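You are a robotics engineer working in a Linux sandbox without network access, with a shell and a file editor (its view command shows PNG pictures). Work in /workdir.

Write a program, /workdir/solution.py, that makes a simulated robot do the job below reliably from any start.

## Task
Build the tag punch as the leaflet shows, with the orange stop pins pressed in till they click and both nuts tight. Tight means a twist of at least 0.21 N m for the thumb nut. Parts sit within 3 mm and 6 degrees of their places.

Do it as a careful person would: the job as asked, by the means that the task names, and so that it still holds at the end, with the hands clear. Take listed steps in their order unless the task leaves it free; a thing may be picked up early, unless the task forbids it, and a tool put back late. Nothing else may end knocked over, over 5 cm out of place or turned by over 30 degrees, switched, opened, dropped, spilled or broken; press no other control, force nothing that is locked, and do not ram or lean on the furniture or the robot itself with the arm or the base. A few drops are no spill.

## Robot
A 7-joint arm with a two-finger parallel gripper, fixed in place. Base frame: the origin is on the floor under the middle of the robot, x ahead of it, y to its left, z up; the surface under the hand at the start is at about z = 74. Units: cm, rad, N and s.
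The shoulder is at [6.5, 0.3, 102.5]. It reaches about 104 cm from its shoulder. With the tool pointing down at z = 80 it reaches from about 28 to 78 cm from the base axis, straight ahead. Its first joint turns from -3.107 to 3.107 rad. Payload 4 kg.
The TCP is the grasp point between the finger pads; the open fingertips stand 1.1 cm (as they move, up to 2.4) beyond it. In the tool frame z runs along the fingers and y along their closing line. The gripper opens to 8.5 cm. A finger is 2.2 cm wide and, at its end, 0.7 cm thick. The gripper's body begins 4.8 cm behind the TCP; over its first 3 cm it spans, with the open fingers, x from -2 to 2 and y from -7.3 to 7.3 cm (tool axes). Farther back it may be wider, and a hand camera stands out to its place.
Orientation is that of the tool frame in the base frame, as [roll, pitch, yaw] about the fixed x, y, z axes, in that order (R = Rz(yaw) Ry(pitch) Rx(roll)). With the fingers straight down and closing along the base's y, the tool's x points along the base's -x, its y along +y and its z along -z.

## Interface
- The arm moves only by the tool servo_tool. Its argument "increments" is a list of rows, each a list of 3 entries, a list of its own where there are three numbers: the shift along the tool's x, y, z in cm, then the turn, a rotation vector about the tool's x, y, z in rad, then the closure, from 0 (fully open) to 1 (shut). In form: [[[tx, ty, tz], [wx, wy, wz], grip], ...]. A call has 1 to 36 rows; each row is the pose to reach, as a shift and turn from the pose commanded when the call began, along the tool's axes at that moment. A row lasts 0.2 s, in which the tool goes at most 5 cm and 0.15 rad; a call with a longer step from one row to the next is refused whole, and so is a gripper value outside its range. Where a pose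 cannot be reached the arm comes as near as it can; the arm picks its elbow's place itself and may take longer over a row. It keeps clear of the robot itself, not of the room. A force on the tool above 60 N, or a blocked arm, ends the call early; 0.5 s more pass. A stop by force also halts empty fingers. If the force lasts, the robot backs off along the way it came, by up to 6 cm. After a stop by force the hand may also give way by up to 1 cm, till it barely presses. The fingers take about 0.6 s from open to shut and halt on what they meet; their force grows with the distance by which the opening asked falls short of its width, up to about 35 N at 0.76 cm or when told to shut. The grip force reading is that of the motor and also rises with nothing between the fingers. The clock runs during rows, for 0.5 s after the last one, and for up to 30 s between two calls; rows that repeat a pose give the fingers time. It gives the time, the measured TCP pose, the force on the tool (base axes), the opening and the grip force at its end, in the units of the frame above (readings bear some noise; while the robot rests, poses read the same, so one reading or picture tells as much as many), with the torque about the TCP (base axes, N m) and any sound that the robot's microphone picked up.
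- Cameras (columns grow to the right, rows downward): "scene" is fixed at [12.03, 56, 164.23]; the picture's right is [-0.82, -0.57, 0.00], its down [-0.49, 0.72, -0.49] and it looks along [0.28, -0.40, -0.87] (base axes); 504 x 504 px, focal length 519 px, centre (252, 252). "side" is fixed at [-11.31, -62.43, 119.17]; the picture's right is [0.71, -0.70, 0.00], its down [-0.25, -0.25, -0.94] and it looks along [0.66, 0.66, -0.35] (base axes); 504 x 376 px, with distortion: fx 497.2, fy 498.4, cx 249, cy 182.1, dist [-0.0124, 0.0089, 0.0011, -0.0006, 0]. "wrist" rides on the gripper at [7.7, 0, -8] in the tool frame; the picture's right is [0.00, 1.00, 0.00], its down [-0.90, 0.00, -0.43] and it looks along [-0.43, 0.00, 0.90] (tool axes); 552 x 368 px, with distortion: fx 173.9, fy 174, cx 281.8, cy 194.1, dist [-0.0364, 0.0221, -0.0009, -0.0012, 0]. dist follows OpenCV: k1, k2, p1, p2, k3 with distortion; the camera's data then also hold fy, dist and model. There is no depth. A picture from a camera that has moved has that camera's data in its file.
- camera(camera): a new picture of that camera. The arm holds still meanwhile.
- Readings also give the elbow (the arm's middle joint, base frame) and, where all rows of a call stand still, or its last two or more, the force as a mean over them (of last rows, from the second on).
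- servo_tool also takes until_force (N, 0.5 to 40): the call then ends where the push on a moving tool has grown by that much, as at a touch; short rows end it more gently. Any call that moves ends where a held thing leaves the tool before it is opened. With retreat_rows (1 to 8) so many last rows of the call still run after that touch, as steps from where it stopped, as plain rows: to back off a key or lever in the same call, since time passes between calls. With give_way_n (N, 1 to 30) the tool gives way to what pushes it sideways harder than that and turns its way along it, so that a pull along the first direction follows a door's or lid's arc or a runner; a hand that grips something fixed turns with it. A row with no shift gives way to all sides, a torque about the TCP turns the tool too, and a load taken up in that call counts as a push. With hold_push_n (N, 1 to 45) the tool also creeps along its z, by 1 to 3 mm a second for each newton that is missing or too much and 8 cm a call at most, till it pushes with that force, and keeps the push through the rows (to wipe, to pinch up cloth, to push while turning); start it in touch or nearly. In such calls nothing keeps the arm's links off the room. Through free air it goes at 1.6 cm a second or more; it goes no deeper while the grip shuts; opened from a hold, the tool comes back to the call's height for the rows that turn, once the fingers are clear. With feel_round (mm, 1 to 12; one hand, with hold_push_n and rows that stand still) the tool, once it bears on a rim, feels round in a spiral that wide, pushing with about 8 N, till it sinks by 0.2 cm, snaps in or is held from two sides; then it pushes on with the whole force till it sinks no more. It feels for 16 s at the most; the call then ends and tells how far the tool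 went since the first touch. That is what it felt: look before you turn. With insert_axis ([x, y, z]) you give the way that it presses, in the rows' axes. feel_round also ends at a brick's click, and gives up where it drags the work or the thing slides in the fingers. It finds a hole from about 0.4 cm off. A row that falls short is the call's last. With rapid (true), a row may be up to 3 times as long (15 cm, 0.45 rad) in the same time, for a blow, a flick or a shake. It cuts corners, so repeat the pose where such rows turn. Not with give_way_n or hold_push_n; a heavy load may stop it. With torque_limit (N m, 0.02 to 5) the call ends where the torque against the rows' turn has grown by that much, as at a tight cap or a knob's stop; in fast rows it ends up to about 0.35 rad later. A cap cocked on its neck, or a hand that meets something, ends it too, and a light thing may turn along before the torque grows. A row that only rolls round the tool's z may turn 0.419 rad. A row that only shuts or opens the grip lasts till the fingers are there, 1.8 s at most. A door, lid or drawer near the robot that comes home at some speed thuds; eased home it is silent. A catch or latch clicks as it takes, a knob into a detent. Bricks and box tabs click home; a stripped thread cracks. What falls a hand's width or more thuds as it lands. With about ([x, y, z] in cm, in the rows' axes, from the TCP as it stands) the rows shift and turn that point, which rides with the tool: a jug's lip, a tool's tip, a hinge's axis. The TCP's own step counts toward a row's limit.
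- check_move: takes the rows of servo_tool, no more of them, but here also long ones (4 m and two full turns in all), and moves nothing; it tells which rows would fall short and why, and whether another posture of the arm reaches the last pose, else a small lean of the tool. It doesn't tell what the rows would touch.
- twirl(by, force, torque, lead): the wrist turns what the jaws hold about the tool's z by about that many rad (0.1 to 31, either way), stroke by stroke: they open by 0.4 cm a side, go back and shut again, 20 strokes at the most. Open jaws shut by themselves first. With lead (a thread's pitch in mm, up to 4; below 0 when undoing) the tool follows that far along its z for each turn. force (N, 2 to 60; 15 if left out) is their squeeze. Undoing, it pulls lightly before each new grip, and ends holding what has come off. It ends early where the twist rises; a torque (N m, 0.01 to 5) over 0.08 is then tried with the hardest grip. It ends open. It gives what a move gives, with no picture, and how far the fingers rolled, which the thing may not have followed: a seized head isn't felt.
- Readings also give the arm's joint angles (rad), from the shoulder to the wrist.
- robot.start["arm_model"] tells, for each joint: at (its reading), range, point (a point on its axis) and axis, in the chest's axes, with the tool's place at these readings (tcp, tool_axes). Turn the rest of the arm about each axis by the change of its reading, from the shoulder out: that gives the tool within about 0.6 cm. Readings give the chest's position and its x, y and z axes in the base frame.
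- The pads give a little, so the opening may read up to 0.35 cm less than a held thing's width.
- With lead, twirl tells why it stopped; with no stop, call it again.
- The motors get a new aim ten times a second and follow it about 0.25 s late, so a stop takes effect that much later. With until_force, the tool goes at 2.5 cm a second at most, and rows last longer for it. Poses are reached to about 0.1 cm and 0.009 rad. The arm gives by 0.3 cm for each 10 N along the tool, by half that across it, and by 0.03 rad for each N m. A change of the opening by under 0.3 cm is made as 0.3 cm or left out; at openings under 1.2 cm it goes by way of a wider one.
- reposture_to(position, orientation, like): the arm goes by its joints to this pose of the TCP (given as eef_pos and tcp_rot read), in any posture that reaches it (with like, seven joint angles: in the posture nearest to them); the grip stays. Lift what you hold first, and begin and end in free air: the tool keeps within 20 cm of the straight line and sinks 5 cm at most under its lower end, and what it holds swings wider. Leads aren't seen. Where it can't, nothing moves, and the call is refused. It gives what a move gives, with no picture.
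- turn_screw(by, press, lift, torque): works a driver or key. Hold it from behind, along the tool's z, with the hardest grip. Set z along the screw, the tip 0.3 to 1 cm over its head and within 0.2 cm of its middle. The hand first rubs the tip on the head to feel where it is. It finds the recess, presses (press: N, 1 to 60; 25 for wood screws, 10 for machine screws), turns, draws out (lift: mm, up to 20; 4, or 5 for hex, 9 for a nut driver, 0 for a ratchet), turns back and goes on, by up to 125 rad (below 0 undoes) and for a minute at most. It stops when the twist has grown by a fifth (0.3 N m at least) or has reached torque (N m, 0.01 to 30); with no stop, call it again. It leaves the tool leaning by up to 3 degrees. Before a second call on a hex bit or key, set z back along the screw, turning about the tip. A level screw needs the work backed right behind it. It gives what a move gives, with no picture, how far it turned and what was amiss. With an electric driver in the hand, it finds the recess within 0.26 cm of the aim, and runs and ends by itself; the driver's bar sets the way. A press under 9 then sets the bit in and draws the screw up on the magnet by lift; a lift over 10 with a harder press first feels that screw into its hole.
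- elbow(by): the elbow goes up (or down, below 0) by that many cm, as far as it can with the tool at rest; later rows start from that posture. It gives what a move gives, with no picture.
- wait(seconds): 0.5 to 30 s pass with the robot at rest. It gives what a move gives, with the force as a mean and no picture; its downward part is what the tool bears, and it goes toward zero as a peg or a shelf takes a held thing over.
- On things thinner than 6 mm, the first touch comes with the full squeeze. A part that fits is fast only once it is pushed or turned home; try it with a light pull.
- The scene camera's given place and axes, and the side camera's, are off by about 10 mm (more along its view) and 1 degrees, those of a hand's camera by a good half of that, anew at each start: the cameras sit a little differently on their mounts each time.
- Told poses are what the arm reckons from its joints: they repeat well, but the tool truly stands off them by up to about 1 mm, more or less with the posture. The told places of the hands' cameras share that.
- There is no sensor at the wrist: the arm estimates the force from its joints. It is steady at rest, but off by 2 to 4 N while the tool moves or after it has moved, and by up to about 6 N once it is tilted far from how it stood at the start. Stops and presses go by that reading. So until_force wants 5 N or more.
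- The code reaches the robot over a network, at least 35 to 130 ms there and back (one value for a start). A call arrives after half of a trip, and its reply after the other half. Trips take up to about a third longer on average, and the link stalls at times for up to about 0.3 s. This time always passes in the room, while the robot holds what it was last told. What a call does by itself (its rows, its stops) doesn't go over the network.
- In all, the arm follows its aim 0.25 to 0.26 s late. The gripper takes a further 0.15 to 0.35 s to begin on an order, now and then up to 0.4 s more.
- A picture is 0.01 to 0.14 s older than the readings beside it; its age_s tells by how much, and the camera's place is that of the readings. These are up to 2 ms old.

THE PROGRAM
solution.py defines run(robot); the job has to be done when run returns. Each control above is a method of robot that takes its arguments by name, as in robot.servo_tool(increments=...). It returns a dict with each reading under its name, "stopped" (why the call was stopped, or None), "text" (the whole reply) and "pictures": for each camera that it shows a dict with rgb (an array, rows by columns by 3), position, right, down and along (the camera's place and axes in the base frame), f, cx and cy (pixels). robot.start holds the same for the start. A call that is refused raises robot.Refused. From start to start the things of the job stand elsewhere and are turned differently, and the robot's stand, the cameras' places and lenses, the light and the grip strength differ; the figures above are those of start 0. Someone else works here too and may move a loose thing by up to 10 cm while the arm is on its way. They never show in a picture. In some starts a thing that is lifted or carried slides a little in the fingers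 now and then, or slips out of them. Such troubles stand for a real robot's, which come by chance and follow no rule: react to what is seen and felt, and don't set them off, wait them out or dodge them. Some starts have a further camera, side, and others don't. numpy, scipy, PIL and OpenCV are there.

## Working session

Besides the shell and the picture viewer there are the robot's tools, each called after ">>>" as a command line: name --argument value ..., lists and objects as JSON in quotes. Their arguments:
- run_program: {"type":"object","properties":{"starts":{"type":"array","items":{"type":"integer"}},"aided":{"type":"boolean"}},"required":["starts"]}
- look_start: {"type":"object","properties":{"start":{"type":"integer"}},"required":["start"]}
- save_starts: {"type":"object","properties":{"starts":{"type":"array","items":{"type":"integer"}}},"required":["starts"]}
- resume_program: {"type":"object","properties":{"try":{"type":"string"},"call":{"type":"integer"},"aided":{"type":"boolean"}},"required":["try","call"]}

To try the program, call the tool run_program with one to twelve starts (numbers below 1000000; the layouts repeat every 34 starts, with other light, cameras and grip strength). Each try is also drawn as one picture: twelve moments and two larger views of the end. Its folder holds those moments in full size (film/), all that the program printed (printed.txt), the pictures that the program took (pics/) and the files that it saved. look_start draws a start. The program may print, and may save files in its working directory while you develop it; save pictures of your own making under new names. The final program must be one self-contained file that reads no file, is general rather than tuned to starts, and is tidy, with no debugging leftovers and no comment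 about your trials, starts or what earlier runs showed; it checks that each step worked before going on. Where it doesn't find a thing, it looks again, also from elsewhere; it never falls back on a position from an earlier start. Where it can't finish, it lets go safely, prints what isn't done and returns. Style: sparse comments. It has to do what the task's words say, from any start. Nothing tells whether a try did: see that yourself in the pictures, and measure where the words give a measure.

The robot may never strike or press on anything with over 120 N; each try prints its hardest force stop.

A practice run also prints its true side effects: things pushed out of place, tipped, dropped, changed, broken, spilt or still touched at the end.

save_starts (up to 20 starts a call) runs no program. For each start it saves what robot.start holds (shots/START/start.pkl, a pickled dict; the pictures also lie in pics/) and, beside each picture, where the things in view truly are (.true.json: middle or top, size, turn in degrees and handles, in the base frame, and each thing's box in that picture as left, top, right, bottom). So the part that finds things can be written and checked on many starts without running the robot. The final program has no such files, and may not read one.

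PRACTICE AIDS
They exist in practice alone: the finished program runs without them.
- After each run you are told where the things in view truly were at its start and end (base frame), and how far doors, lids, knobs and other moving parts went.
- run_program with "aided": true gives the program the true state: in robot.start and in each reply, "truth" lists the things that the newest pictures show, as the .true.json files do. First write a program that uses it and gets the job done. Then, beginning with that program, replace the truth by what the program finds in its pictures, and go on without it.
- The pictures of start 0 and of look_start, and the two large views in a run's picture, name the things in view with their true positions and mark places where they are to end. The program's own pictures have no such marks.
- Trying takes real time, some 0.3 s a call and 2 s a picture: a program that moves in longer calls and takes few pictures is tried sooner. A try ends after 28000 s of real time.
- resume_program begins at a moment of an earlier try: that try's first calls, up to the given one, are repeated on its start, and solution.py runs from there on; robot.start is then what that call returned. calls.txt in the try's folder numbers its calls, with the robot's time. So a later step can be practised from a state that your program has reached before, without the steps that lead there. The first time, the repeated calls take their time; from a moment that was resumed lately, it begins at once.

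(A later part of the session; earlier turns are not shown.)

```bash
cd /workdir; cat src/60_job.py
```

```text
# ---------------------------------------------------------------- the job

class Job:
    def __init__(self, robot):
        self.robot = robot
        self.arm = Arm(robot)
        self.camera = Camera(robot, self.arm)
        self.bench = Bench()
        self.planner = Planner(self.arm, self.bench)
        self.held = None
        self.placed = False  # the part in hand has been let go in its seat, but not yet checked
        self.surveys = 0

    # ---- getting about

    def load(self, hand=Pose()):
        return [solid.placed(hand) for solid in self.held.solids] if self.held else []

    def safe_height(self, hand):
        """The height of the TCP at which fingers and load pass over the studs."""
        lowest = min(solid.skin(9)[:, 2].min() for solid in self.load(hand) + [s.placed(hand) for s in finger_solids(0)])
        return TABLE + STUD_TOP + 1.5 + hand.p[2] - lowest

    def travel(self, goal):
        arm, obstacles = self.arm, self.bench.obstacles()
        for extra in (0, 5, 10, 15, 20):
            up, down = (arm.shaft(pose, self.safe_height(pose) + extra) for pose in (arm.aim, goal))
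            arc = arm.arc(up[-1], down[-1])
            if obstacles.least_room(arc, arm.opening, self.load(), 1.0) >= 1.0:
                break
        if not arm.run(up + up[-1:] + arc + down[::-1]):
            if self.held:
                self.check_hold()
            raise Setback("the arm stopped on its way")

    def rise(self, z):
        self.arm.run(self.arm.shaft(self.arm.aim, z))

    def straighten(self):
        """Takes the arm back to its elbow-up posture if it has strayed from it."""
        arm = self.arm
        joints = arm.reply["joint angles"]
        if joints[1] > -0.1 and abs(wrap(joints[2])) < 0.7:
            return
        note("unwind", joints)  #D
        self.rise(110)
        azimuth = arm.polar(arm.aim.p)[0]
        for azimuth, radius in ((azimuth, 42), (azimuth, 50), (0.3, 42), (0.3, 50)):
            try:
                return arm.unwind(Pose(arm.point(azimuth, radius, 110), hand_axes(azimuth)))
            except self.robot.Refused:
                continue

    # ---- looking about

    def survey(self, kinds):
        """Sweeps the table with the hand camera, each time from somewhat other places."""
        arm = self.arm
        self.rise(108)
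        self.straighten()
        azimuths = np.radians([-45, -12, 21, 54, 87]) + (0, 0.2, -0.15)[self.surveys % 3]
        if arm.polar(arm.aim.p)[0] > 0.4:
            azimuths = azimuths[::-1]
        self.surveys += 1
        views = []
        for radius, lean, sweep in ((42, 0, azimuths), (56, 0.45, azimuths[::-1])):
            for azimuth in sweep:
                arm.run(arm.arc(arm.aim, Pose(arm.point(azimuth, radius, 108), hand_axes(azimuth, lean))))
                views.append(self.camera.look(self.load()))
        first = self.bench.base is None
        self.bench.lay_out(views, calibrate=first)
        self.bench.take_stock(views, [BLOCK] + kinds)
        if first:
            self.calibrate(views)

    def calibrate(self, views):
        """Close pictures of the base from several sides settle how the camera sits on the hand."""
        arm, base, obstacles = self.arm, self.bench.base, self.bench.obstacles()
        for twist in (-2.2, -0.75, 0.75, 2.2):
            heading = arm.polar(base.middle)[0] + twist
            hand = arm.drawn_in(Pose((*base.middle[:2], TABLE + 16.5), hand_axes(heading)).moved(-2 * flat(heading)))
            if arm.reaches(hand) and obstacles.room(hand, arm.opening) > 1.0:
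                self.travel(hand)
                views = views + [self.camera.look()]
        self.bench.refit_base(views, calibrate=True)
        note("mount", self.camera.mount.p, turn_of(self.camera.mount.R))  #D

    # ---- taking a part

    def fetch(self, seat):
        arm, kind = self.arm, seat.kind
        self.straighten()
        for thing in sorted((thing for thing in self.bench.loose if thing.kind is kind),
                            key=lambda thing: apart(thing.middle, self.bench.base.middle)):
            grip = self.planner.grip(thing, seat)
            if grip:
                break
        else:
            raise Setback(f"no {kind.name} lies where the fingers can take it")
        note("at", thing.pose.p.round(1), "lean %.1f along %.1f gap %.2f twist %.1f" % (grip.hold.tilt, grip.hold.inverse().at((0, 0, finger_reach(kind.width)))[0], (grip.opening - kind.width) / 2, arm.twist(grip.hand(thing.pose))), end=" ")  #D
        arm.jaws(grip.opening)
        self.travel(arm.drawn_in(grip.hand(thing.pose).raised(9)))
        views = [self.camera.look()]
        self.bench.refit(thing, views)
        off = (kind.height - kind.grip + 1.2) * (UP if kind.round else thing.pose.R[:, 2])
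        arm.move(grip.hand(thing.pose).moved(off), step=1.5)
        views.append(self.camera.look())
        self.bench.refit(thing, views)
        arm.move(grip.hand(thing.pose).moved(off))
        if not arm.ease(grip.hand(thing.pose)):
            raise Setback(f"the fingers met something on the way to the {kind.name}")
        self.bench.refit(thing, views + [self.camera.look()] * 2)
        arm.jaws(kind.width - kind.squeeze)
        if not -0.5 < arm.opening - kind.width < 0.25:
            arm.jaws(grip.opening)
            raise Setback(f"the fingers did not get the {kind.name}")
        x, _, z = arm.pose.local(thing.pose.p)
        self.held = Thing(kind, Pose((x, 0, z), grip.hold.R))
        self.bench.loose.remove(thing)
        note("open", arm.opening, "held", (self.held.pose.p - grip.hold.p).round(2))  #D
        arm.line(arm.aim.raised(4), step=0.6)
        self.check_hold()

    def check_hold(self):
        if self.arm.reply["stopped"]:
            self.arm.read(self.robot.wait(seconds=1))
        if self.arm.opening < self.held.kind.width - 0.6:
            kind, self.held = self.held.kind, None
            raise Setback(f"the {kind.name} slipped out of the fingers")

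    def measure_hold(self, view):
        kind, before = self.held.kind, self.held.pose
        others = self.bench.screens(view.hand.p)
        pose, support = fit(kind, view.hand * before, [view], [0.15, 0.15, 0.005, 0.02, 0.02, 0.02], others, pivot=kind.body.frame.p)
        hold = view.hand.inverse() * pose
        note("hold[%.2f %s %s]" % (support, before.local(hold.p).round(2), turn_of(before.R.T @ hold.R).round(3)), end=" ")  #D
        snap(view, kind, pose, others)  #D
        self.held.pose = Pose(hold.p, before.R) if kind.round else hold

    # ---- fitting it

    def place(self, seat):
        arm, bench, kind = self.arm, self.bench, seat.kind
        arm.clicked = False
        spin = self.planner.way_in(seat, self.held.pose, kind.width + 0.8)
        if spin is None:
            raise Setback(f"there is no room to bring the {kind.name} in")

        def hand(z):
            return bench.base.pose * seat.pose(z, spin) * self.held.pose.inverse()

        note("  spin %.2f twist %.1f" % (spin, arm.twist(hand(0))), end=" ")  #D
        over = seat.gates[0] + 3.5 if seat.gates[0] == BASE_TOP else STUD_TOP + 1.5
        ready = hand(over)
        if seat.gates[0] > BASE_TOP:
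            obstacles, side = bench.obstacles(), bench.base.pose.R[:, 1]
            sides = sorted((side, -side), key=lambda way: way @ ready.R[:, 0])
            ready = next((pose for pose in (ready.moved(7 * way) for way in sides)
                          if arm.reaches(pose) and obstacles.room(pose, arm.opening, self.load()) > 1.0), ready)
        self.travel(arm.drawn_in(ready))
        self.check_hold()
        view = self.camera.look(self.load())
        self.measure_hold(view)
        bench.refit_base([view], self.load(view.hand))
        arm.move(arm.drawn_in(hand(over)))
        arm.move(hand(seat.gates[0] + 0.6), step=1.2, rest=1)
        if seat.gates[0] == BASE_TOP:
            view = self.camera.look(self.load())
            bench.refit_base([view], self.load(view.hand))
        stops = [gate + 0.3 for gate in seat.gates[1:]] + [seat.z + seat.drop]
        for gate, stop in zip(seat.gates, stops):
            self.thread(seat, hand, gate, stop)
        arm.line(Pose((*arm.aim.p[:2], max(arm.aim.p[2], arm.pose.p[2] - 0.05)), arm.aim.R), touching=True)
        arm.jaws(kind.width + 0.8)
        self.held, self.placed = None, True
        arm.move(arm.aim.raised(2.5), step=0.8)

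    def thread(self, seat, hand, gate, stop):
        """Pecks about till the held part passes the height gate, then lowers it to stop."""
        arm, kind = self.arm, seat.kind

        def depth():
            return gate - self.bench.base.pose.local((arm.pose * self.held.pose).p)[2]

        for k in range(12):
            offset = 0.6 * seat.catch * np.sqrt(k) * flat(2.4 * k)
            arm.line(hand(gate + 0.3).moved(offset), step=0.3, rest=1)
            arm.line(hand(gate - (0.75 if kind is PIN else 0.3)).moved(offset), step=0.15, touching=True)
            self.check_hold()
            note("(%.1f %.1f %.1f F%.0f)" % (*(10 * (hand(gate) * self.held.pose).local((arm.pose * self.held.pose).p)), arm.force[2]), end="")  #D
            if depth() > 0.13:
                if kind is PIN:
                    return
                arrived = arm.ease(hand(stop).moved(offset), limit=10, step=0.3 if gate - stop < 1.5 else 0.5)
                note("->%.2f F%s" % (gate - depth(), arm.force.round()), end=" ")  #D
                if arrived or (depth() > 1.5 and gate == seat.gates[-1]):
                    return
                if depth() > 0.6:
                    break
            arm.line(hand(gate + 0.3).moved(offset), step=0.3, touching=True)
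        raise Setback(f"the {kind.name} did not go in")

    def over_seat(self, seat, z, opening):
        """The upright hand with its fingertips at the height z over a seat."""
        hold = Pose((z - seat.z - seat.drop + finger_reach(opening)) * UP, hand_axes(0)).inverse()
        spin = self.planner.way_in(seat, hold, opening + 0.8)
        if spin is None:
            raise Setback(f"there is no room over the {seat.kind.name}")
        return self.bench.base.pose * seat.pose(seat.z + seat.drop, spin) * hold.inverse()

    def press_home(self, seat):
        """Presses a pin with the shut fingertips till it clicks."""
        arm = self.arm
        home = self.over_seat(seat, seat.z + PIN.height, 0)
        arm.move(arm.aim.raised(1))
        arm.jaws(0)
        self.shift_to(home.raised(1.5))
        arm.move(home.raised(0.8), step=0.4)
        idle = arm.force[2]
        while not arm.clicked and arm.force[2] - idle < 48 and arm.aim.p[2] > home.p[2] - 2.6:
            if not arm.line(arm.aim.raised(-0.3), step=0.1, touching=True):
                break
            note("(%.2f F%.0f)" % (arm.pose.p[2] - home.p[2], arm.force[2]), end="")  #D
        arm.line(home.raised(2), step=0.5)
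        if not arm.clicked:
            self.inspect(seat, seat.z + 0.4)
            raise Setback("the stop pin did not click", again=False)

    def shift_to(self, goal):
        """Goes straight to a pose close by, or else over the top."""
        hands = between(self.arm.aim, goal, 1.0)
        if len(hands) < 9 and self.bench.obstacles().least_room(hands, self.arm.opening, enough=AMPLE) >= AMPLE:
            self.arm.move(goal)
        else:
            self.travel(goal)

    def tighten(self, seat, z):
        """Screws a nut down from the height z till the twist rises."""
        arm = self.arm
        self.straighten()
        arm.jaws(NUT.width + 1.0)
        grasp = self.over_seat(seat, z + NUT.grip, NUT.width)
        self.shift_to(grasp.raised(2.5))
        self.bench.refit_base([self.camera.look()])
        grasp = self.over_seat(seat, z + NUT.grip, NUT.width)
        arm.move(grasp.raised(2.5), rest=1)
        if not arm.ease(grasp):
            raise Setback("the fingers met something on the way to the thumb nut")
        rolled, tight = 0.0, False
        while not tight and rolled < (z - 10.1) * 2 * np.pi / 0.125:
            arm.read(self.robot.twirl(by=12, force=20, torque=0.3, lead=1.25))
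            arm.aim = arm.pose
            rolled += arm.reply["fingers rolled"]
            tight = "torque asked" in (arm.reply["stopped"] or "")
            note("twirl(%.1f z%.2f %s)" % (rolled, arm.pose.p[2] - grasp.p[2] + z, arm.reply["stopped"]), end=" ")  #D
        arm.jaws(NUT.width + 1.0)
        arm.move(arm.aim.raised(3.5), step=0.8)
        if not tight:
            raise Setback("the thumb nut did not come tight")

    def inspect(self, seat, z):
        """Where a part that should stand at the height z is seen to be, in the base's frame."""
        kind, base = seat.kind, self.bench.base.pose
        view = self.camera.look()
        others = self.bench.screens(base.p)
        slack = [0.02, 0.02, 0.3, FIXED, FIXED if kind.round else 0.03, 0.003]
        found = fit(kind, base * seat.pose(z), [view], slack, others)
        if found[1] < 0.7:
            tried = [fit(kind, base * seat.pose(guess), [view], slack, others)
                     for guess in np.arange(z - 0.8, seat.gates[0] + 0.5, 0.4)]
            found = max([found] + tried, key=lambda entry: entry[1] - 0.1 * (entry is not found))
        pose, support = found
        note("seen[%.2f %s]" % (support, (base.local(pose.p) - (seat.x, seat.y, z)).round(2)), end=" ")  #D
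        snap(view, kind, pose, others)  #D
        if support < 0.4:
            self.placed = False
            raise Setback(f"the {kind.name} is not to be seen in its place")
        return base.inverse() * pose

    def finish(self, seat):
        z = seat.z
        if seat.kind is PIN:
            self.press_home(seat)
        if seat.kind is NUT:
            self.tighten(seat, self.inspect(seat, z).p[2])
            z = NUT_TIGHT
        pose = self.inspect(seat, z)
        self.placed = False
        if pose.p[2] > z + 0.22 or pose.tilt > 0.03:
            self.bench.loose.append(Thing(seat.kind, self.bench.base.pose * pose))
            raise Setback(f"the {seat.kind.name} stands proud of its seat", again=False)
        self.bench.fitted.append(Thing(seat.kind, seat.pose(z)))

    # ---- keeping on

    def withdraw(self):
        arm = self.arm
        top = self.safe_height(arm.pose)
        if arm.pose.p[2] < top:
            arm.ease(arm.aim.raised(min(top - arm.aim.p[2], 1.5)), limit=25)
            self.rise(top)

    def build(self):
        """Fits the parts in order; gives the names of those that are not done."""
        look_again, failures = True, 0
        while len(self.bench.fitted) < len(SEATS) and failures < 5:
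            seats = SEATS[len(self.bench.fitted):]
            note("\n%s t%.0f #%d" % (seats[0].kind.name, self.arm.reply["t"], len(_tape)), end=" ")  #D
            try:
                if look_again:
                    self.survey([seat.kind for seat in seats[bool(self.held or self.placed):]])
                    look_again = False
                if not self.held and not self.placed:
                    self.fetch(seats[0])
                if self.held:
                    self.place(seats[0])
                self.finish(seats[0])
                failures = 0
            except Setback as setback:
                print(f"Setback: {setback}.")
                note("\n  SETBACK #%d" % len(_tape), setback, extra(self.arm.reply))  #D
                look_again, failures = setback.again, failures + 1
                self.withdraw()
        return [seat.kind.name for seat in SEATS[len(self.bench.fitted):]]


def run(robot):
    job = Job(robot)
    undone = job.build()
    job.rise(104)
    print("Not done: " + ", ".join(undone) if undone else "The tag punch is built.")
```

```bash
cd /workdir; cat src/20_arm.py src/30_vision.py
```

```text
# ---------------------------------------------------------------- the arm

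class Arm:
    """Moves the tool in base coordinates and keeps the arm in its elbow-up posture."""
    UPPER, FORE, HAND = 42.08, 31.43, 30.95
    MOST_TWIST = 2.75

    def __init__(self, robot):
        self.robot = robot
        self.shoulder = np.array(robot.start["chest position"]) + [*robot.start["arm_model"]["point"][0][:2], 0]
        self.clicked = False
        self.read(robot.start)
        self.aim = self.pose
        self.closure = float(np.clip(1 - self.opening / 8.5, 0, 1))

    def read(self, reply):
        self.reply = reply
        self.pose = Pose(reply["eef_pos"], Rotation.from_euler("xyz", reply["tcp_rot"]).as_matrix())
        self.opening = reply["opening"]
        self.force = np.array(reply["wrist_force"])
        self.clicked |= any(line.startswith("heard") and ("snap" in line or "click" in line)
                            for line in reply["text"].lower().splitlines())

    def polar(self, p):
        d = np.asarray(p)[:2] - self.shoulder[:2]
        return float(np.arctan2(d[1], d[0])), float(np.hypot(*d))

    def point(self, azimuth, radius, z):
        return np.array([*(self.shoulder + radius * flat(azimuth))[:2], z])

    def twist(self, pose):
        return wrap(pose.yaw - self.polar(pose.p)[0])

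    def stretch(self, pose):
        return float(np.linalg.norm(pose.p - self.HAND * pose.R[:, 2] - self.shoulder))

    def reaches(self, pose):
        return 25.2 < self.stretch(pose) < 72.3 and abs(self.twist(pose)) < self.MOST_TWIST - pose.tilt

    def drawn_in(self, pose):
        """The pose, shifted toward or away from the shoulder till the arm reaches it."""
        outward = flat(self.polar(pose.p)[0])
        for _ in range(80):
            stretch = self.stretch(pose)
            if 25.2 < stretch < 72.3:
                break
            pose = pose.moved(outward * (0.5 if stretch < 50 else -0.5))
        return pose

    def posture(self, pose):
        azimuth, radius = self.polar(pose.p - self.HAND * pose.R[:, 2])
        d = np.clip(self.stretch(pose), 24.5, 73.4)
        elbow = np.arccos((d * d - self.UPPER ** 2 - self.FORE ** 2) / (2 * self.UPPER * self.FORE))
        shoulder = np.arcsin(min(1, radius / d)) - np.arcsin(self.FORE * np.sin(elbow) / d)
        return [azimuth, shoulder, 0.0, elbow, 0.0, np.pi - shoulder - elbow, self.twist(pose)]

    def unwind(self, pose):
        self.read(self.robot.reposture_to(position=pose.p.tolist(), like=[float(q) for q in self.posture(pose)],
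                                          orientation=Rotation.from_matrix(pose.R).as_euler("xyz").tolist()))
        self.aim = pose

    def follow(self, poses, touching=False, **options):
        """Runs one row per pose; tells whether the last one was reached."""
        while poses:
            rows = []
            for pose in poses[:36]:
                spin = turn_of(self.aim.R.T @ pose.R)
                if np.linalg.norm(spin) > 2.8:
                    break
                rows.append([self.aim.local(pose.p).tolist(), spin.tolist(), self.closure])
            self.read(self.robot.servo_tool(increments=rows, **options))
            self.aim, poses = poses[len(rows) - 1], poses[len(rows):]
            miss, spin = self.pose.p - self.aim.p, turn_of(self.aim.R.T @ self.pose.R)
            if self.reply["stopped"] or "out of reach" in self.reply["text"]:
                self.aim = self.pose
                return False
            if not touching:
                # The commanded pose is not told, so its estimate is drawn toward the measured one.
                far = np.linalg.norm(miss) > 0.15 or np.linalg.norm(spin) > 0.012
                gain = 1.0 if far else 0.15
                self.aim = Pose(self.aim.p + gain * miss, self.aim.R @ turn(gain * spin))
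                if np.linalg.norm(miss) > 1.0 or np.linalg.norm(spin) > 0.05:
                    return False
        return True

    def line(self, goal, step=2.5, rest=0, **options):
        return self.follow(between(self.aim, goal, step) + [goal] * rest, **options)

    def move(self, goal, **options):
        if not self.line(goal, **options):
            raise Setback("the arm stopped short of its aim")

    def ease(self, goal, limit=10, step=0.35):
        """Moves till the goal is reached or something resists; tells which. The force reading can stop it for nothing."""
        start, way = self.aim, unit(goal.p - self.aim.p)
        for _ in range(3):
            before = self.pose
            if not self.line(goal, step, touching=True, until_force=limit):
                self.aim = Pose(start.p + way * ((self.pose.p - start.p) @ way), goal.R)
            if (goal.p - self.pose.p) @ way < 0.15:
                return True
            if np.linalg.norm(self.pose.p - before.p) < 0.15:
                break
        return False

    def shaft(self, pose, z):
        """Poses from this one up to the height z: straight up as far as the arm reaches, then inward."""
        n = int(np.ceil(max(z - pose.p[2], 0) / 2.5))
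        return [pose] + [self.drawn_in(pose.raised((z - pose.p[2]) * k / n)) for k in range(1, n + 1)]

    def arc(self, start, goal):
        """Poses along an arc about the shoulder, the hand turning the way that the last joint allows."""
        def split(pose):
            return (np.array([*self.polar(pose.p), pose.p[2], self.twist(pose)]),
                    turn_of(hand_axes(pose.yaw).T @ pose.R))
        (a, lean_a), (b, lean_b) = split(start), split(goal)
        d = b - a
        length = np.linalg.norm([d[0] * max(a[1], b[1]), d[1], d[2]])
        n = int(np.ceil(max(1, length / 3.5, (abs(d[0] + d[3]) + np.linalg.norm(lean_b - lean_a)) / 0.135)))
        poses = []
        for k in np.arange(1, n + 1) / n:
            azimuth, radius, z, twist = a + d * k
            axes = hand_axes(azimuth + twist) @ turn(lean_a + (lean_b - lean_a) * k)
            poses.append(self.drawn_in(Pose(self.point(azimuth, radius, z), axes)))
        return poses

    def run(self, poses):
        rows = []
        for a, b in zip([self.aim] + poses, poses):
            rows += between(a, b, 4.0)
        return self.follow(rows)

    def jaws(self, opening):
        self.closure = float(np.clip(1 - opening / 8.5, 0, 1))
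        self.follow([self.aim], touching=True)


# ---------------------------------------------------------------- pictures

class Camera:
    """The hand camera; mount is how it really sits, against its told place."""

    def __init__(self, robot, arm):
        self.robot, self.arm = robot, arm
        self.mount = Pose()
        self.hands = []

    @property
    def to_hand(self):
        """The hand as seen from the camera's told place: a mean, since each pose reading bears some noise."""
        return Pose(np.mean([hand.p for hand in self.hands], 0), squared(np.mean([hand.R for hand in self.hands], 0)))

    def look(self, load=()):
        picture = self.robot.camera(camera="wrist")["pictures"]["wrist"]
        self.hands.append(told_place(picture).inverse() * self.arm.pose)
        return View(picture, self, self.arm.opening, load)


def squared(matrix):
    u, _, vt = np.linalg.svd(matrix)
    return u @ vt


def told_place(picture):
    return Pose(picture["position"], squared(np.array([picture["right"], picture["down"], picture["along"]]).T))


class View:
    def __init__(self, picture, camera, opening, load=()):
        self.camera = camera
        # Blur mixes light, not pixel values, so edges are found in linear light.
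        self.light = cv2.GaussianBlur((np.asarray(picture["rgb"], np.float32) / 255) ** 2.2, (0, 0), 0.5)
        self.image = 255 * self.light ** (1 / 2.2)
        self.told = told_place(picture)
        self.hand = self.told * camera.to_hand
        self.fingers = [solid.placed(self.hand) for solid in finger_solids(opening)]
        self.load = [solid.placed(self.hand) for solid in load]
        self.focus = np.array([picture["f"], picture.get("fy", picture["f"])])
        self.centre = np.array([picture["cx"], picture["cy"]]) - 0.5
        self.dist = np.array(picture.get("dist", np.zeros(5)), float)

    @property
    def eye(self):
        return self.told * self.camera.mount

    def pixels(self, local):
        depth = np.maximum(local[..., 2], 1e-3)
        x, y = np.clip(local[..., 0] / depth, -3, 3), np.clip(local[..., 1] / depth, -3, 3)
        k1, k2, p1, p2 = self.dist[:4]
        r = x * x + y * y
        bulge = 1 + k1 * r + k2 * r * r
        return np.stack([x * bulge + 2 * p1 * x * y + p2 * (r + 2 * x * x),
                         y * bulge + p1 * (r + 2 * y * y) + 2 * p2 * x * y], -1) * self.focus + self.centre

    def project(self, points):
        return self.pixels(self.eye.local(points))

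    def inside(self, pixels, border=2):
        return ((pixels > border) & (pixels < np.array(self.image.shape[1::-1]) - 1 - border)).all(-1)

    def sample(self, pixels, layer=None, smooth=cv2.INTER_LINEAR):
        return cv2.remap(self.image if layer is None else layer, pixels.astype(np.float32), None, smooth)

    def clear_of(self, solids):
        """A layer that is 1 where neither the fingers nor these solids are in the picture."""
        height, width = self.image.shape[:2]
        pixels = np.stack(np.meshgrid(np.arange(1.5, width, 4), np.arange(1.5, height, 4)), -1)
        rays = np.dstack([(pixels - self.centre) / self.focus, np.ones(pixels.shape[:2])])
        ends = self.eye.at(200 * rays).reshape(-1, 3)
        clear = ~hidden(ends, self.eye.p, self.fingers + self.load + list(solids), 0.3)
        return cv2.resize(clear.reshape(pixels.shape[:2]).astype(np.float32), (width, height))

    def edges(self, kind, pose, others):
        """The visible edge points of a part, and their normals in the picture."""
        eye = self.eye.p
        points, tangents = kind.edges(pose.local(eye))
        points, tangents = pose.at(points), tangents @ pose.R.T
        pixels = self.project(points)
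        shown = self.inside(pixels, 5) & ~hidden(points, eye, self.fingers, 0.1) & ~hidden(points, eye, others, -0.02)
        along = unit(self.project(points + 0.01 * tangents) - pixels)
        return points[shown], (along[:, ::-1] * (1, -1))[shown]

    def nearest_edges(self, pixels, normals, reach):
        """Offsets along the normals to the best edge within reach, and its contrast."""
        steps = np.arange(-reach - 1, reach + 1.01, 0.25)
        profile = self.sample(pixels[:, None] + steps[:, None] * normals[:, None], self.light, cv2.INTER_CUBIC)
        profile *= 116 / (np.abs(profile).mean(1, keepdims=True) + 0.004) ** 0.55
        slope = np.linalg.norm(profile[:, 4:] - profile[:, :-4], axis=2)
        before, here, after, offsets = slope[:, :-4], slope[:, 2:-2], slope[:, 4:], steps[4:-4]
        peaks = here * (here >= slope[:, 1:-3]) * (here >= slope[:, 3:-1])
        best = np.arange(len(pixels)), np.argmax(np.sqrt(peaks) * np.exp(-0.5 * (offsets / reach) ** 2), 1)
        bend = np.minimum(before[best] - 2 * here[best] + after[best], -1e-6)
        return offsets[best[1]] + 0.5 * np.clip(0.5 * (before[best] - after[best]) / bend, -1, 1), peaks[best]


def nudged(pose, step):
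    return pose * Pose(step[:3], turn(step[3:6]))


def align(kind, pose, views, span, others=()):
    """Slides a part over the table, by up to span, to where its edges match the pictures best."""
    steps = np.linspace(-span, span, 2 * int(span / 0.1) + 1)
    shifts = np.stack(np.meshgrid(steps, steps, [0.0]), -1).reshape(-1, 3)
    score = np.zeros(len(shifts))
    for view in views:
        points, normals = view.edges(kind, pose, others)
        if len(points):
            pixels = view.project(points + shifts[:, None])
            slope = np.linalg.norm(view.sample(pixels + 0.7 * normals) - view.sample(pixels - 0.7 * normals), axis=2)
            score += np.sqrt(np.minimum(slope, 60)).sum(1)
    return pose.moved(shifts[np.argmax(score)])


def fit(kind, pose, views, slack, others=(), reaches=(3, 2, 1.5, 1.5), pivot=(0, 0, 0), calibrate=False):
    """Fits a part's edges to the pictures. slack is how far it may shift and turn about pivot, on its own axes.

    Gives the pose and the share of its edges that the pictures bear out."""
    camera, hinge = views[0].camera, Pose(pivot)
    scale = np.r_[slack, [1.0] * 3 + [0.03] * 3 if calibrate else []]
    start, mount, state, support = pose * hinge, camera.mount, np.zeros(len(scale)), 0.0

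    def poses(x):
        x = x * scale
        return nudged(start, x) * hinge.inverse(), nudged(mount, x[6:]) if calibrate else mount

    for reach in reaches:
        pose, camera.mount = poses(state)
        varied = [poses(state + 1e-3 * axis) for axis in np.eye(len(scale))]
        rows = []
        for view in views:
            points, normals = view.edges(kind, pose, others)
            if len(points):
                pixels, own = view.project(points), pose.local(points)
                slopes = [((view.pixels((view.told * m).local(p.at(own))) - pixels) * normals).sum(1) / 1e-3
                          for p, m in varied]
                rows.append(np.column_stack([*view.nearest_edges(pixels, normals, reach), *slopes]))
        if sum(map(len, rows)) < 8:
            return pose, 0.0
        rows = np.vstack(rows)
        offsets, contrast, slopes = rows[:, 0], rows[:, 1], rows[:, 2:]
        step = np.zeros(len(scale))
        for _ in range(6):
            miss = offsets - slopes @ step
            weight = np.clip((contrast - 5) / 25, 0, 1) / (1 + (miss / (reach / 5)) ** 2) / 0.4 ** 2
            step = np.linalg.solve(slopes.T * weight @ slopes + np.eye(len(scale)), slopes.T * weight @ offsets - state)
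        state = state + step
        support = float(np.mean((np.abs(offsets - slopes @ step) < 0.7) & (contrast > 9)))
    pose, camera.mount = poses(state)
    return pose, support
```

```bash
cd /workdir; cat src/40_plan.py src/45_bench.py src/50_room.py src/55_grips.py; cat dev.py ed.py sn.py replay.py build.py
```

```text
# ---------------------------------------------------------------- finding things by colour

HUES = {"green": (195, 250, 0.04), "yellow": (262, 298, 0.08), "wood": (298, 323, 0.07),
        "orange": (318, 345, 0.11), "red": (343, 375, 0.14), "blue": (100, 165, 0.10)}


def ramp(value, low, high):
    return np.clip((value - low) / (high - low), 0, 1)


def colour_layers(light):
    """How much each pixel is of each colour. The green table top serves as the reference."""
    red, green, blue = light.transpose(2, 0, 1)
    mat = (green > 1.35 * red) & (green > 1.2 * blue) & (green > 0.04)
    reference = np.median(light[mat], 0) if mat.mean() > 0.01 else np.array([0.16, 0.3, 0.19])
    red, green, blue = (((light + 0.002) / reference * (0.52, 1, 0.63)) ** (1 / 2.2)).transpose(2, 0, 1)
    total = red + green + blue
    a, b = (red - green) / total, (blue - green) / total
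    hue, strength = np.degrees(np.arctan2(b, a)), np.hypot(a, b)
    layers = {name: ((hue - low) % 360 < high - low) * ramp(strength, 0.7 * least, 1.3 * least)
              for name, (low, high, least) in HUES.items()}
    layers["grey"] = ramp(strength, 0.075, 0.04) * ramp(total, 1.8, 2.3)
    layers["other"] = 1 - layers["green"]
    layers["timber"] = layers["wood"] + layers["yellow"]
    layers["white"] = ramp(strength, 0.06, 0.04) * ramp(total, 2.6, 3.2)
    layers["black"] = ramp(strength, 0.2, 0.14) * ramp(total + 5 * np.minimum(strength, 0.08), 2.45, 1.85)
    return {name: layer.astype(np.float32) for name, layer in layers.items()}


class Plan:
    """Pictures laid over one another, as maps of a level above the table."""

    def __init__(self, views, middle, span, step, screens=()):
        self.step = step
        steps = np.arange(-span, span, step)
        self.cells = np.stack(np.meshgrid(middle[0] + steps, middle[1] + steps, [TABLE]), -1)[:, :, 0]
        self.views = [(view, colour_layers(view.light), view.clear_of(screens)) for view in views]

    def layer(self, colour, height):
        """The share of the pictures that show this colour at each place, and the places that are seen at all."""
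        total, weights = np.zeros((2, *self.cells.shape[:2]), np.float32)
        coarse = cv2.resize(self.cells, None, fx=0.25, fy=0.25) + height * UP
        for view, layers, clear in self.views:
            sight = view.eye.p - coarse
            sharp = (sight[..., 2] / np.linalg.norm(sight, axis=2) ** 2) ** 2
            pixels, sharp = (cv2.resize(x.astype(np.float32), total.shape[::-1]) for x in (view.project(coarse), sharp))
            weight = view.sample(pixels, clear) * sharp
            total += weight * view.sample(pixels, layers[colour])
            weights += weight
        return total / np.maximum(weights, 1e-9), (weights > 1e-6).astype(np.float32)

    def stencil(self, solids, reach):
        """The distance of nearby cells from the outline of these solids, seen from above."""
        n = int(reach / self.step)
        grid = np.stack(np.meshgrid(*[np.arange(-n, n + 1) * self.step] * 2, [0.0]), -1)[:, :, 0]
        return np.min([solid.distance(grid + solid.frame.p[2] * UP) for solid in solids], 0)

    def table(self):
        green, _ = self.layer("green", 0)
        count, labels, stats, _ = cv2.connectedComponentsWithStats(
            cv2.morphologyEx((green > 0.5).astype(np.uint8), cv2.MORPH_OPEN, np.ones((5, 5))))
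        if count < 2:
            raise Setback("the table is not in view")
        return cv2.convexHull(self.cells[labels == 1 + np.argmax(stats[1:, cv2.CC_STAT_AREA])][:, :2].astype(np.float32))

    def mask(self, outline):
        out = np.zeros(self.cells.shape[:2], np.uint8)
        cv2.fillConvexPoly(out, np.round((outline - self.cells[0, 0, :2]) / self.step).astype(np.int32), 1)
        return out > 0

    def under(self, things, margin):
        out = np.zeros(self.cells.shape[:2], bool)
        for thing in things:
            body = thing.solids[0]
            if thing.kind is not LEAFLET:
                out |= body.distance(self.cells + (body.frame.p[2] - TABLE) * UP) < margin
        return out

    def match(self, kind, rest, allowed):
        """Scores each place for a part that rests like this: its colour inside the outline, none around it."""
        height = rest.at((0, 0, kind.body.frame.p[2] if kind.plain else kind.height))[2]
        colour, seen = self.layer(kind.colour, height)
        upright = kind.round and rest.tilt < 0.5
        best, yaws = np.full(colour.shape, -1.0), np.zeros(colour.shape)
        for yaw in [0.0] if upright else np.arange(0, np.pi, 0.2 if kind.round else 0.065):
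            solids = [solid.placed(level((0, 0, 0), yaw) * rest) for solid in kind.solids]
            gap = self.stencil(solids, kind.body.half[0] + kind.body.half[1] + (3 if kind.round else 1))
            score = 0
            for sign, part in ((1, gap < 0), (-1, (gap > 0.25) & (gap < 1.1))):
                kernel = (part / part.sum()).astype(np.float32)
                score += sign * cv2.filter2D(colour, -1, kernel) / np.maximum(cv2.filter2D(seen, -1, kernel), 0.7)
            yaws[score > best] = yaw
            best = np.maximum(best, score)
        return np.where(allowed, best, -1), yaws

    def peaks(self, kind, rest, allowed, count):
        score, yaws = self.match(kind, rest, allowed)
        found = []
        for _ in range(count):
            at = np.unravel_index(np.argmax(score), score.shape)
            found.append((float(score[at]), level(self.cells[at], yaws[at]) * rest))
            score[np.linalg.norm(self.cells - self.cells[at], axis=2) < 2 * kind.body.half[0] + 0.5] = -1
        return found

    def leaflet(self):
        """The white card that leans back from a line on the table."""
        slope = Pose(R=turn([1.05, 0, 0]))
        rows = [(y, self.layer("white", slope.at((0, y, 0))[2])[0]) for y in (0.8, 8, 16, 24)]
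        rows.append((-1.5, self.layer("other", 0)[0]))
        n, across = int(30 / self.step), np.arange(-24.5, 25)
        best = (-np.inf, None)
        for yaw in np.arange(0, 2 * np.pi, 0.06):
            score = 0
            for y, layer in rows:
                kernel = np.zeros((2 * n + 1, 2 * n + 1), np.float32)
                points = level((0, 0, 0), yaw).at([(x, y * (0.5 if y > 0 else 1), 0) for x in across])
                column, row = np.round(points[:, :2] / self.step).astype(int).T + n
                np.add.at(kernel, (row, column), np.where(np.abs(across) < 21, 1 / 42, -1 / 8) if y > 0 else -2 / 50)
                score += cv2.filter2D(layer, -1, kernel, borderType=cv2.BORDER_CONSTANT)
            at = np.unravel_index(np.argmax(score), score.shape)
            best = max(best, (score[at], level(self.cells[at], yaw) * slope), key=lambda entry: entry[0])
        return best[1]


# ---------------------------------------------------------------- what stands on the table

FIXED = 1e-3
WIDE = (8, 6, 4, 3, 2, 1.5, 1.5)


def solids_of(things):
    return [solid for thing in things for solid in thing.solids]


def settle(kind, pose, views, others):
    """Fits a part that rests near this pose. A plate may lie aslant."""
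    if kind.round:
        return fit(kind, pose, views, [0.3, 0.3, 0.01, FIXED, FIXED, FIXED], others, (2, 1.5, 1.5))
    best = fit(kind, pose, views, [0.5, 0.5, 0.05, FIXED, FIXED, 0.04], others, WIDE[2:])
    if kind is not BLOCK and 0.2 < best[1] < (0.75 if kind.plain else 0.97):
        for roll, pitch in [(roll, pitch) for roll in (0, -0.3, 0.3) for pitch in (0, -0.09, 0.09)]:
            guess = level((*best[0].p[:2], TABLE + 0.6), best[0].yaw) * Pose(R=turn([roll, pitch, 0]))
            tried = fit(kind, guess, views, [0.5, 0.5, 0.6, 0.2, 0.06, 0.04], others, WIDE[1:])
            if tried[1] > best[1] + 0.02:
                best = tried
            if best[1] > 0.97:
                break
    return best


class Bench:
    def __init__(self):
        self.base = self.leaflet = self.outline = None
        self.loose, self.fitted, self.clutter = [], [], np.zeros((0, 3))

    def stack(self, base=None):
        return [Thing(part.kind, (base or self.base.pose) * part.pose) for part in self.fitted]

    def things(self, but=None):
        return [thing for thing in [self.base, self.leaflet, *self.stack(), *self.loose] if thing is not but]

    def screens(self, near, but=None):
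        """The solids that may hide a part at this place."""
        return solids_of(thing for thing in self.things(but) if apart(thing.middle, near) < 22)

    def obstacles(self, but=None):
        return Obstacles(self.things(but), self.clutter)

    def lay_out(self, views, calibrate):
        """Finds the table top, the leaflet and the base; the base serves to calibrate the camera."""
        plan = Plan(views, (35, 10), 85, 0.5)
        self.outline, leaflet = plan.table(), plan.leaflet()
        plan = Plan(views, (35, 10), 85, 0.5, Thing(LEAFLET, leaflet).solids)
        camera = views[0].camera
        mount, found = camera.mount, []
        for _, pose in plan.peaks(BASE, Pose(), plan.mask(self.outline), 5):
            middle = pose.at(BASE.body.frame.p * (1, 1, 0))
            for flip in (0, np.pi):
                guess = level(middle, pose.yaw + flip) * Pose(BASE.body.frame.p * (-1, -1, 0))
                camera.mount = mount
                found.append((*fit(BASE, guess, views, [0.5, 0.5, 0.01, FIXED, FIXED, 0.03], solids_of(self.stack(guess)),
                                   WIDE, calibrate=calibrate), camera.mount))
        pose, support, camera.mount = max(found, key=lambda entry: entry[1])
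        note("base", [round(entry[1], 2) for entry in found], pose.p, round(pose.yaw, 3))  #D
        if support < 0.6:
            camera.mount = mount
            raise Setback("the base is not to be seen")
        self.base = Thing(BASE, pose)
        self.leaflet = Thing(LEAFLET, fit(LEAFLET, leaflet, views, [1, 0.5, 0.5, 0.02, FIXED, 0.03], (), WIDE[:5])[0])

    def take_stock(self, views, kinds):
        """Finds these loose parts, the large ones first, and what else lies about."""
        self.loose = []
        coarse, fine = (Plan(views, self.base.pose.p, 64, step, self.leaflet.solids) for step in (0.4, 0.25))
        for kind in sorted(dict.fromkeys(kinds), key=lambda kind: kind.round):
            plan, count = fine if kind.round else coarse, kinds.count(kind)
            covered = [thing for thing in [self.base, *self.loose] if (kind, thing.kind) != (PIN, BLOCK)]
            allowed = plan.mask(self.outline) & ~plan.under(covered, 0.3)
            found = []
            for match, pose in plan.peaks(kind, Pose(kind.stand * UP), allowed, count + (7 if kind.round else 1)):
                if match > 0.25:
                    pose, support = settle(kind, pose, views, self.screens(pose.p))
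                    found.append((support + 0.4 * match, support, pose))
            found.sort(key=lambda entry: -entry[0])
            note("  ", kind.name, *["%.2f" % entry[1] for entry in found[:count + 1]], end=";")  #D
            self.loose += [Thing(kind, pose) for _, support, pose in found[:count] if support > 0.55]
        self.clutter = np.zeros((0, 3))
        for colour, height in (("wood", 1.2), ("red", 2.4), ("blue", 2.4)):
            shown = (coarse.layer(colour, height)[0] > 0.5) & coarse.mask(self.outline) & ~coarse.under(self.things(), 0.4)
            shown = cv2.morphologyEx(shown.astype(np.uint8), cv2.MORPH_OPEN, np.ones((2, 2))) > 0
            self.clutter = np.vstack([self.clutter, coarse.cells[shown] + (height - 0.4) * UP])
        note("clutter", len(self.clutter))  #D

    def refit(self, thing, views):
        """Corrects a loose part's pose by close pictures."""
        kind, others = thing.kind, self.screens(thing.middle, thing)
        pose = align(kind, thing.pose, views, 0.5, others)
        slack = [0.3, 0.3, 0.005, FIXED, FIXED, FIXED if kind.round else 0.03]
        if kind is HEAD_PLATE or (not kind.round and pose.tilt > 0.02):
            slack[2:5] = 0.2, 0.1, 0.03
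        pose, support = fit(kind, pose, views, slack, others)
        note("[%.2f %s]" % (support, (pose.p - thing.pose.p).round(2)), end=" ")  #D
        snap(views[-1], kind, pose, others)  #D
        if support < 0.45:
            raise Setback(f"the {kind.name} is not where it was seen")
        thing.pose = pose

    def refit_base(self, views, load=(), calibrate=False):
        others = self.screens(self.base.middle, self.base) + list(load)
        pose, support = fit(BASE, self.base.pose, views, [0.2, 0.2, 0.003, 1e-4, 1e-4, 0.02], others, calibrate=calibrate)
        note("base[%.2f %s %.3f]" % (support, self.base.pose.local(pose.p)[:2].round(2), wrap(pose.yaw - self.base.pose.yaw)), end=" ")  #D
        if support < 0.45:
            raise Setback("the base is not where it was seen")
        self.base.pose = pose


# ---------------------------------------------------------------- keeping clear

class Obstacles:
    """What the hand has to keep clear of, as a cloud of points."""

    def __init__(self, things, clutter):
        solids = [(solid, 1.2 if thing.kind is LEAFLET else 0.6) for thing in things for solid in thing.solids]
        solids += [(drum(0.4, POST_TOP, STUD_TOP, x).placed(thing.pose), 0.6)
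                   for thing in things if thing.kind is BASE for x in POSTS]
        self.points = np.vstack([clutter] + [solid.skin(spacing) for solid, spacing in solids])

    def room(self, hand, opening, load=()):
        """The least gap around the hand. The fingertips may come close to what lies under them."""
        fingers = [solid.placed(Pose((0, 0, -0.4))) for solid in finger_solids(opening)[1:]]
        body = finger_solids(opening)[:1] + HAND_BODY
        local = hand.local(self.points)
        local = local[(np.abs(local[:, :2]) < 14).all(1) & (local[:, 2] < 10) & (local[:, 2] > -38)]
        least = 3.0
        for solids, spare in ((fingers, 0.0), (body, 0.2), (load, 0.0)):
            for solid in solids:
                frame = hand * solid.frame
                least = min(least, frame.p[2] - np.abs(frame.R[2]) @ solid.half - TABLE + 0.6 - 6 * spare,
                            solid.distance(local).min(initial=9) - spare)
        return least

    def least_room(self, hands, opening, load=(), enough=0.0):
        least = 3.0
        for hand in hands:
            least = min(least, self.room(hand, opening, load))
            if least < enough:
                break
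        return least


# ---------------------------------------------------------------- choosing how to hold a part

AMPLE, SCANT = 0.55, 0.15
CAMERA = (7.7, 0, -8)


@dataclass
class Grip:
    hold: Pose  # the part, in the hand's frame
    spin: float  # how the part's frame is turned about its axis for that
    opening: float

    def hand(self, pose):
        return pose * level((0, 0, 0), self.spin) * self.hold.inverse()


def hold_for(kind, lean, along=0.0):
    """A leaning hand is shifted so that its lower fingertip corners take the part."""
    axes = hand_axes(0, lean)
    tips = np.array([along + np.clip(1.8 * lean, -0.5, 0.5), 0, kind.grip + 1.1 * abs(np.sin(lean))])
    return Pose(tips - finger_reach(kind.width) * axes[:, 2], axes).inverse()


def spins_of(kind):
    return np.arange(0, 2 * np.pi, np.pi / 12 if kind.round else np.pi)


def best_of(options, room_of):
    """The cheapest option with ample room, or else the one with the most."""
    best, most = None, SCANT
    for _, option in sorted(options, key=lambda entry: entry[0]):
        room = room_of(option, most)
        if room >= AMPLE:
            return option
        if room > most + 0.03:
            best, most = option, room
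    return best


class Planner:
    def __init__(self, arm, bench):
        self.arm, self.bench = arm, bench

    def awkward(self, hand, target, screens):
        blind = hidden(np.array([target]), hand.at(CAMERA), screens, 0.6)[0]
        return 0.12 * self.arm.twist(hand) ** 2 + 1.5 * blind

    def way_in(self, seat, hold, opening):
        """The turn about the seat's axis that lets the hand bring a part down to it, or None."""
        base, obstacles = self.bench.base.pose, self.bench.obstacles()
        posts = self.bench.base.solids[1:] if seat.gates[0] < POST_TOP else []
        heights = np.arange(seat.z + seat.drop, STUD_TOP + 2, 1.0)
        options = []
        for spin in spins_of(seat.kind):
            hands = [base * seat.pose(z, spin) * hold.inverse() for z in heights]
            if self.arm.reaches(hands[0]) and self.arm.reaches(hands[0].raised(seat.gates[0] + 1 - heights[0])):
                cost = self.awkward(hands[0].raised(2), (base * seat.pose(seat.gates[0])).p, posts)
                options.append((cost + 0.3 * abs(np.cos(spin)), (spin, hands)))
        best = best_of(options, lambda option, least: obstacles.least_room(option[1], opening, enough=least))
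        return best and best[0]

    def grip(self, thing, seat):
        """A grip that takes the part where it lies and also brings it to its seat, or None."""
        kind, obstacles = thing.kind, self.bench.obstacles(thing)
        screens = self.bench.screens(thing.middle, thing)
        options, seatable = [], {}
        for lean in (0, 0.1, -0.1, 0.2, -0.2, 0.3, -0.3, 0.4, 0.5, 0.6, 0.7, 0.8):
            for along in (0,) if kind.round else (0, 1.5, -1.5, 3, -3, 4.5, -4.5):
                hold = hold_for(kind, lean, along)
                for spin in spins_of(kind):
                    hand = Grip(hold, spin, 0).hand(thing.pose)
                    if self.arm.reaches(hand) and self.arm.reaches(hand.raised(4)):
                        cost = 5 * abs(lean) + 0.4 * abs(along) + self.awkward(hand, thing.middle, screens)
                        options += [(cost + extra, Grip(hold, spin, kind.width + 2 * gap))
                                    for gap, extra in ((0.7, 0), (0.35, 0.6))]

        def room_of(grip, least):
            if seatable.get(grip.hold) is False:
                return -1
            hands = self.arm.shaft(grip.hand(thing.pose), TABLE + 18)
            room = obstacles.least_room(hands, grip.opening, enough=least)
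            if room > least and grip.hold not in seatable:
                seatable[grip.hold] = self.way_in(seat, grip.hold, kind.width + 0.8) is not None
            return room if seatable.get(grip.hold, True) else -1

        return best_of(options, room_of)

# ---- development harness
import pickle as _pickle, traceback as _tb, time as _time
np.set_printoptions(precision=3, suppress=True, linewidth=170)
_log = open("log.txt", "w"); _snaps = []; _tape = []
def note(*a, **k): print(*a, **k, file=_log, flush=True)
def extra(L):
    return [l[:200] for l in L['text'].split('\n') if l.split(':')[0] not in ('t','eef_pos','tcp_rot','wrist_force','ft_torque','opening','gripper_force','joint angles','elbow','chest position','chest axes') and not l.startswith('joints allow')]
def snap(view, kind, pose, others, size=150, pad=12):
    u = view.project(view.edges(kind, pose, others)[0])
    c = view.project(pose.at(kind.body.frame.p)[None])[0]
    r = int(max(20, np.abs(u - c).max() + pad if len(u) else 0)); S = size / (2 * r)
    M = np.array([[S, 0, size / 2 - S * c[0]], [0, S, size / 2 - S * c[1]]])
    im = cv2.warpAffine(np.clip(255 * (view.image[..., ::-1] / 255) ** .8, 0, 255).astype(np.uint8), M, (size, size), flags=cv2.INTER_CUBIC)
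    for w in u @ M[:, :2].T + M[:, 2]:
        if 0 <= w.min() and w.max() < size - 1: im[int(round(w[1])), int(round(w[0]))] = (255, 0, 255)
    cv2.putText(im, str(getattr(view, 'n', '')), (2, 12), 0, .4, (0, 255, 255), 1); _snaps.append(im)
class _Tape:
    def __init__(s, robot): s._r = robot; s.start = robot.start; s.Refused = robot.Refused; s.n = 0
    def __getattr__(s, name):
        def call(**k):
            try: r = getattr(s._r, name)(**k)
            except s.Refused as e: _tape.append((name, k, e.args)); note("REFUSED", name, e); raise
            keep = dict(r); keep['pictures'] = {c: {**p, 'rgb': cv2.imencode('.png', np.asarray(p['rgb']))[1]} for c, p in r.get('pictures', {}).items()}
            _tape.append((name, k, keep))
            if name != 'camera':
                x = [l for l in extra(r) if l.strip()]
                if any('heard' in l or 'reach' in l or 'left' in l for l in x) or (r['stopped'] and name != 'twirl' and 'until_force' not in k): note('{#%d' % len(_tape), *x, end='} ')
            return r
        return call
_look = Camera.look
def _look2(self, *a):
    v = _look(self, *a); v.n = len(_tape); return v
Camera.look = _look2
_run = run
def run(robot):
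    t0 = _time.time()
    try: _run(_Tape(robot))
    except Exception: note(_tb.format_exc()); print(_tb.format_exc()[-400:])
    finally:
        note('\nEND real %.0f s, calls %d' % (_time.time() - t0, len(_tape)))
        _pickle.dump((robot.start, _tape), open('tape.pkl', 'wb')); _pickle.dump(_snaps, open('snaps.pkl', 'wb'))
def sub(f,*pairs):
    f='/workdir/src/'+f if '/' not in f else f
    s=open(f).read()
    for a,b in zip(pairs[::2],pairs[1::2]):
        assert s.count(a)==1,(f,a,s.count(a)); s=s.replace(a,b)
    open(f,'w').write(s)
def cut(f,a,b,new):
    f='/workdir/src/'+f
    s=open(f).read(); i=s.index(a); j=s.index(b,i) if b else len(s)
    open(f,'w').write(s[:i]+new+s[j:])
import sys,pickle,mont
s=pickle.load(open(f'/workdir/runs/{sys.argv[1]}/snaps.pkl','rb'))
a,b=(int(sys.argv[2]),int(sys.argv[3])) if len(sys.argv)>3 else (0,999)
sc=float(sys.argv[4]) if len(sys.argv)>4 else 1
mont.mont(s[a:b],'/workdir/v/o.png',int(10/sc),sc)
import pickle,cv2,numpy as np,os,sys,types,io
class Done(BaseException): pass
class Fake:
    class Refused(Exception): pass
    def __init__(s,run,stop=None):
        s.start,s.tape=pickle.load(open(f'/workdir/runs/{run}/tape.pkl','rb')); s.i=0; s.stop=stop
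    def reply(s,i):
        r=dict(s.tape[i][2]); r['pictures']={c:{**p,'rgb':cv2.imdecode(p['rgb'],1)} for c,p in r['pictures'].items()}; return r
    def __getattr__(s,name):
        def call(**k):
            if s.i>=len(s.tape) or s.i==s.stop or s.tape[s.i][0]!=name: raise Done((s.i,name))
            s.i+=1
            if isinstance(s.tape[s.i-1][2],tuple): raise s.Refused(*s.tape[s.i-1][2])
            return s.reply(s.i-1)
        return call
def module(run,own=True):
    os.makedirs('/tmp/rp',exist_ok=True); src=open(f'/workdir/runs/{run}/solution.py' if own else '/workdir/solution.py').read()
    os.chdir('/tmp/rp'); m=types.ModuleType('sol'); sys.modules['sol']=m; exec(compile(src,'sol','exec'),m.__dict__); os.chdir('/workdir'); return m
import glob,sys
final=len(sys.argv)>1
s=''.join(open(f).read() for f in sorted(glob.glob('/workdir/src/[1-8]*.py')))
s=''.join(l for l in s.splitlines(True) if not l.rstrip().endswith('#D')) if final else s+open('/workdir/dev.py').read()
compile(s,'solution.py','exec'); open('/workdir/solution.py','w').write(s); print(len(s.splitlines()),'lines')
```

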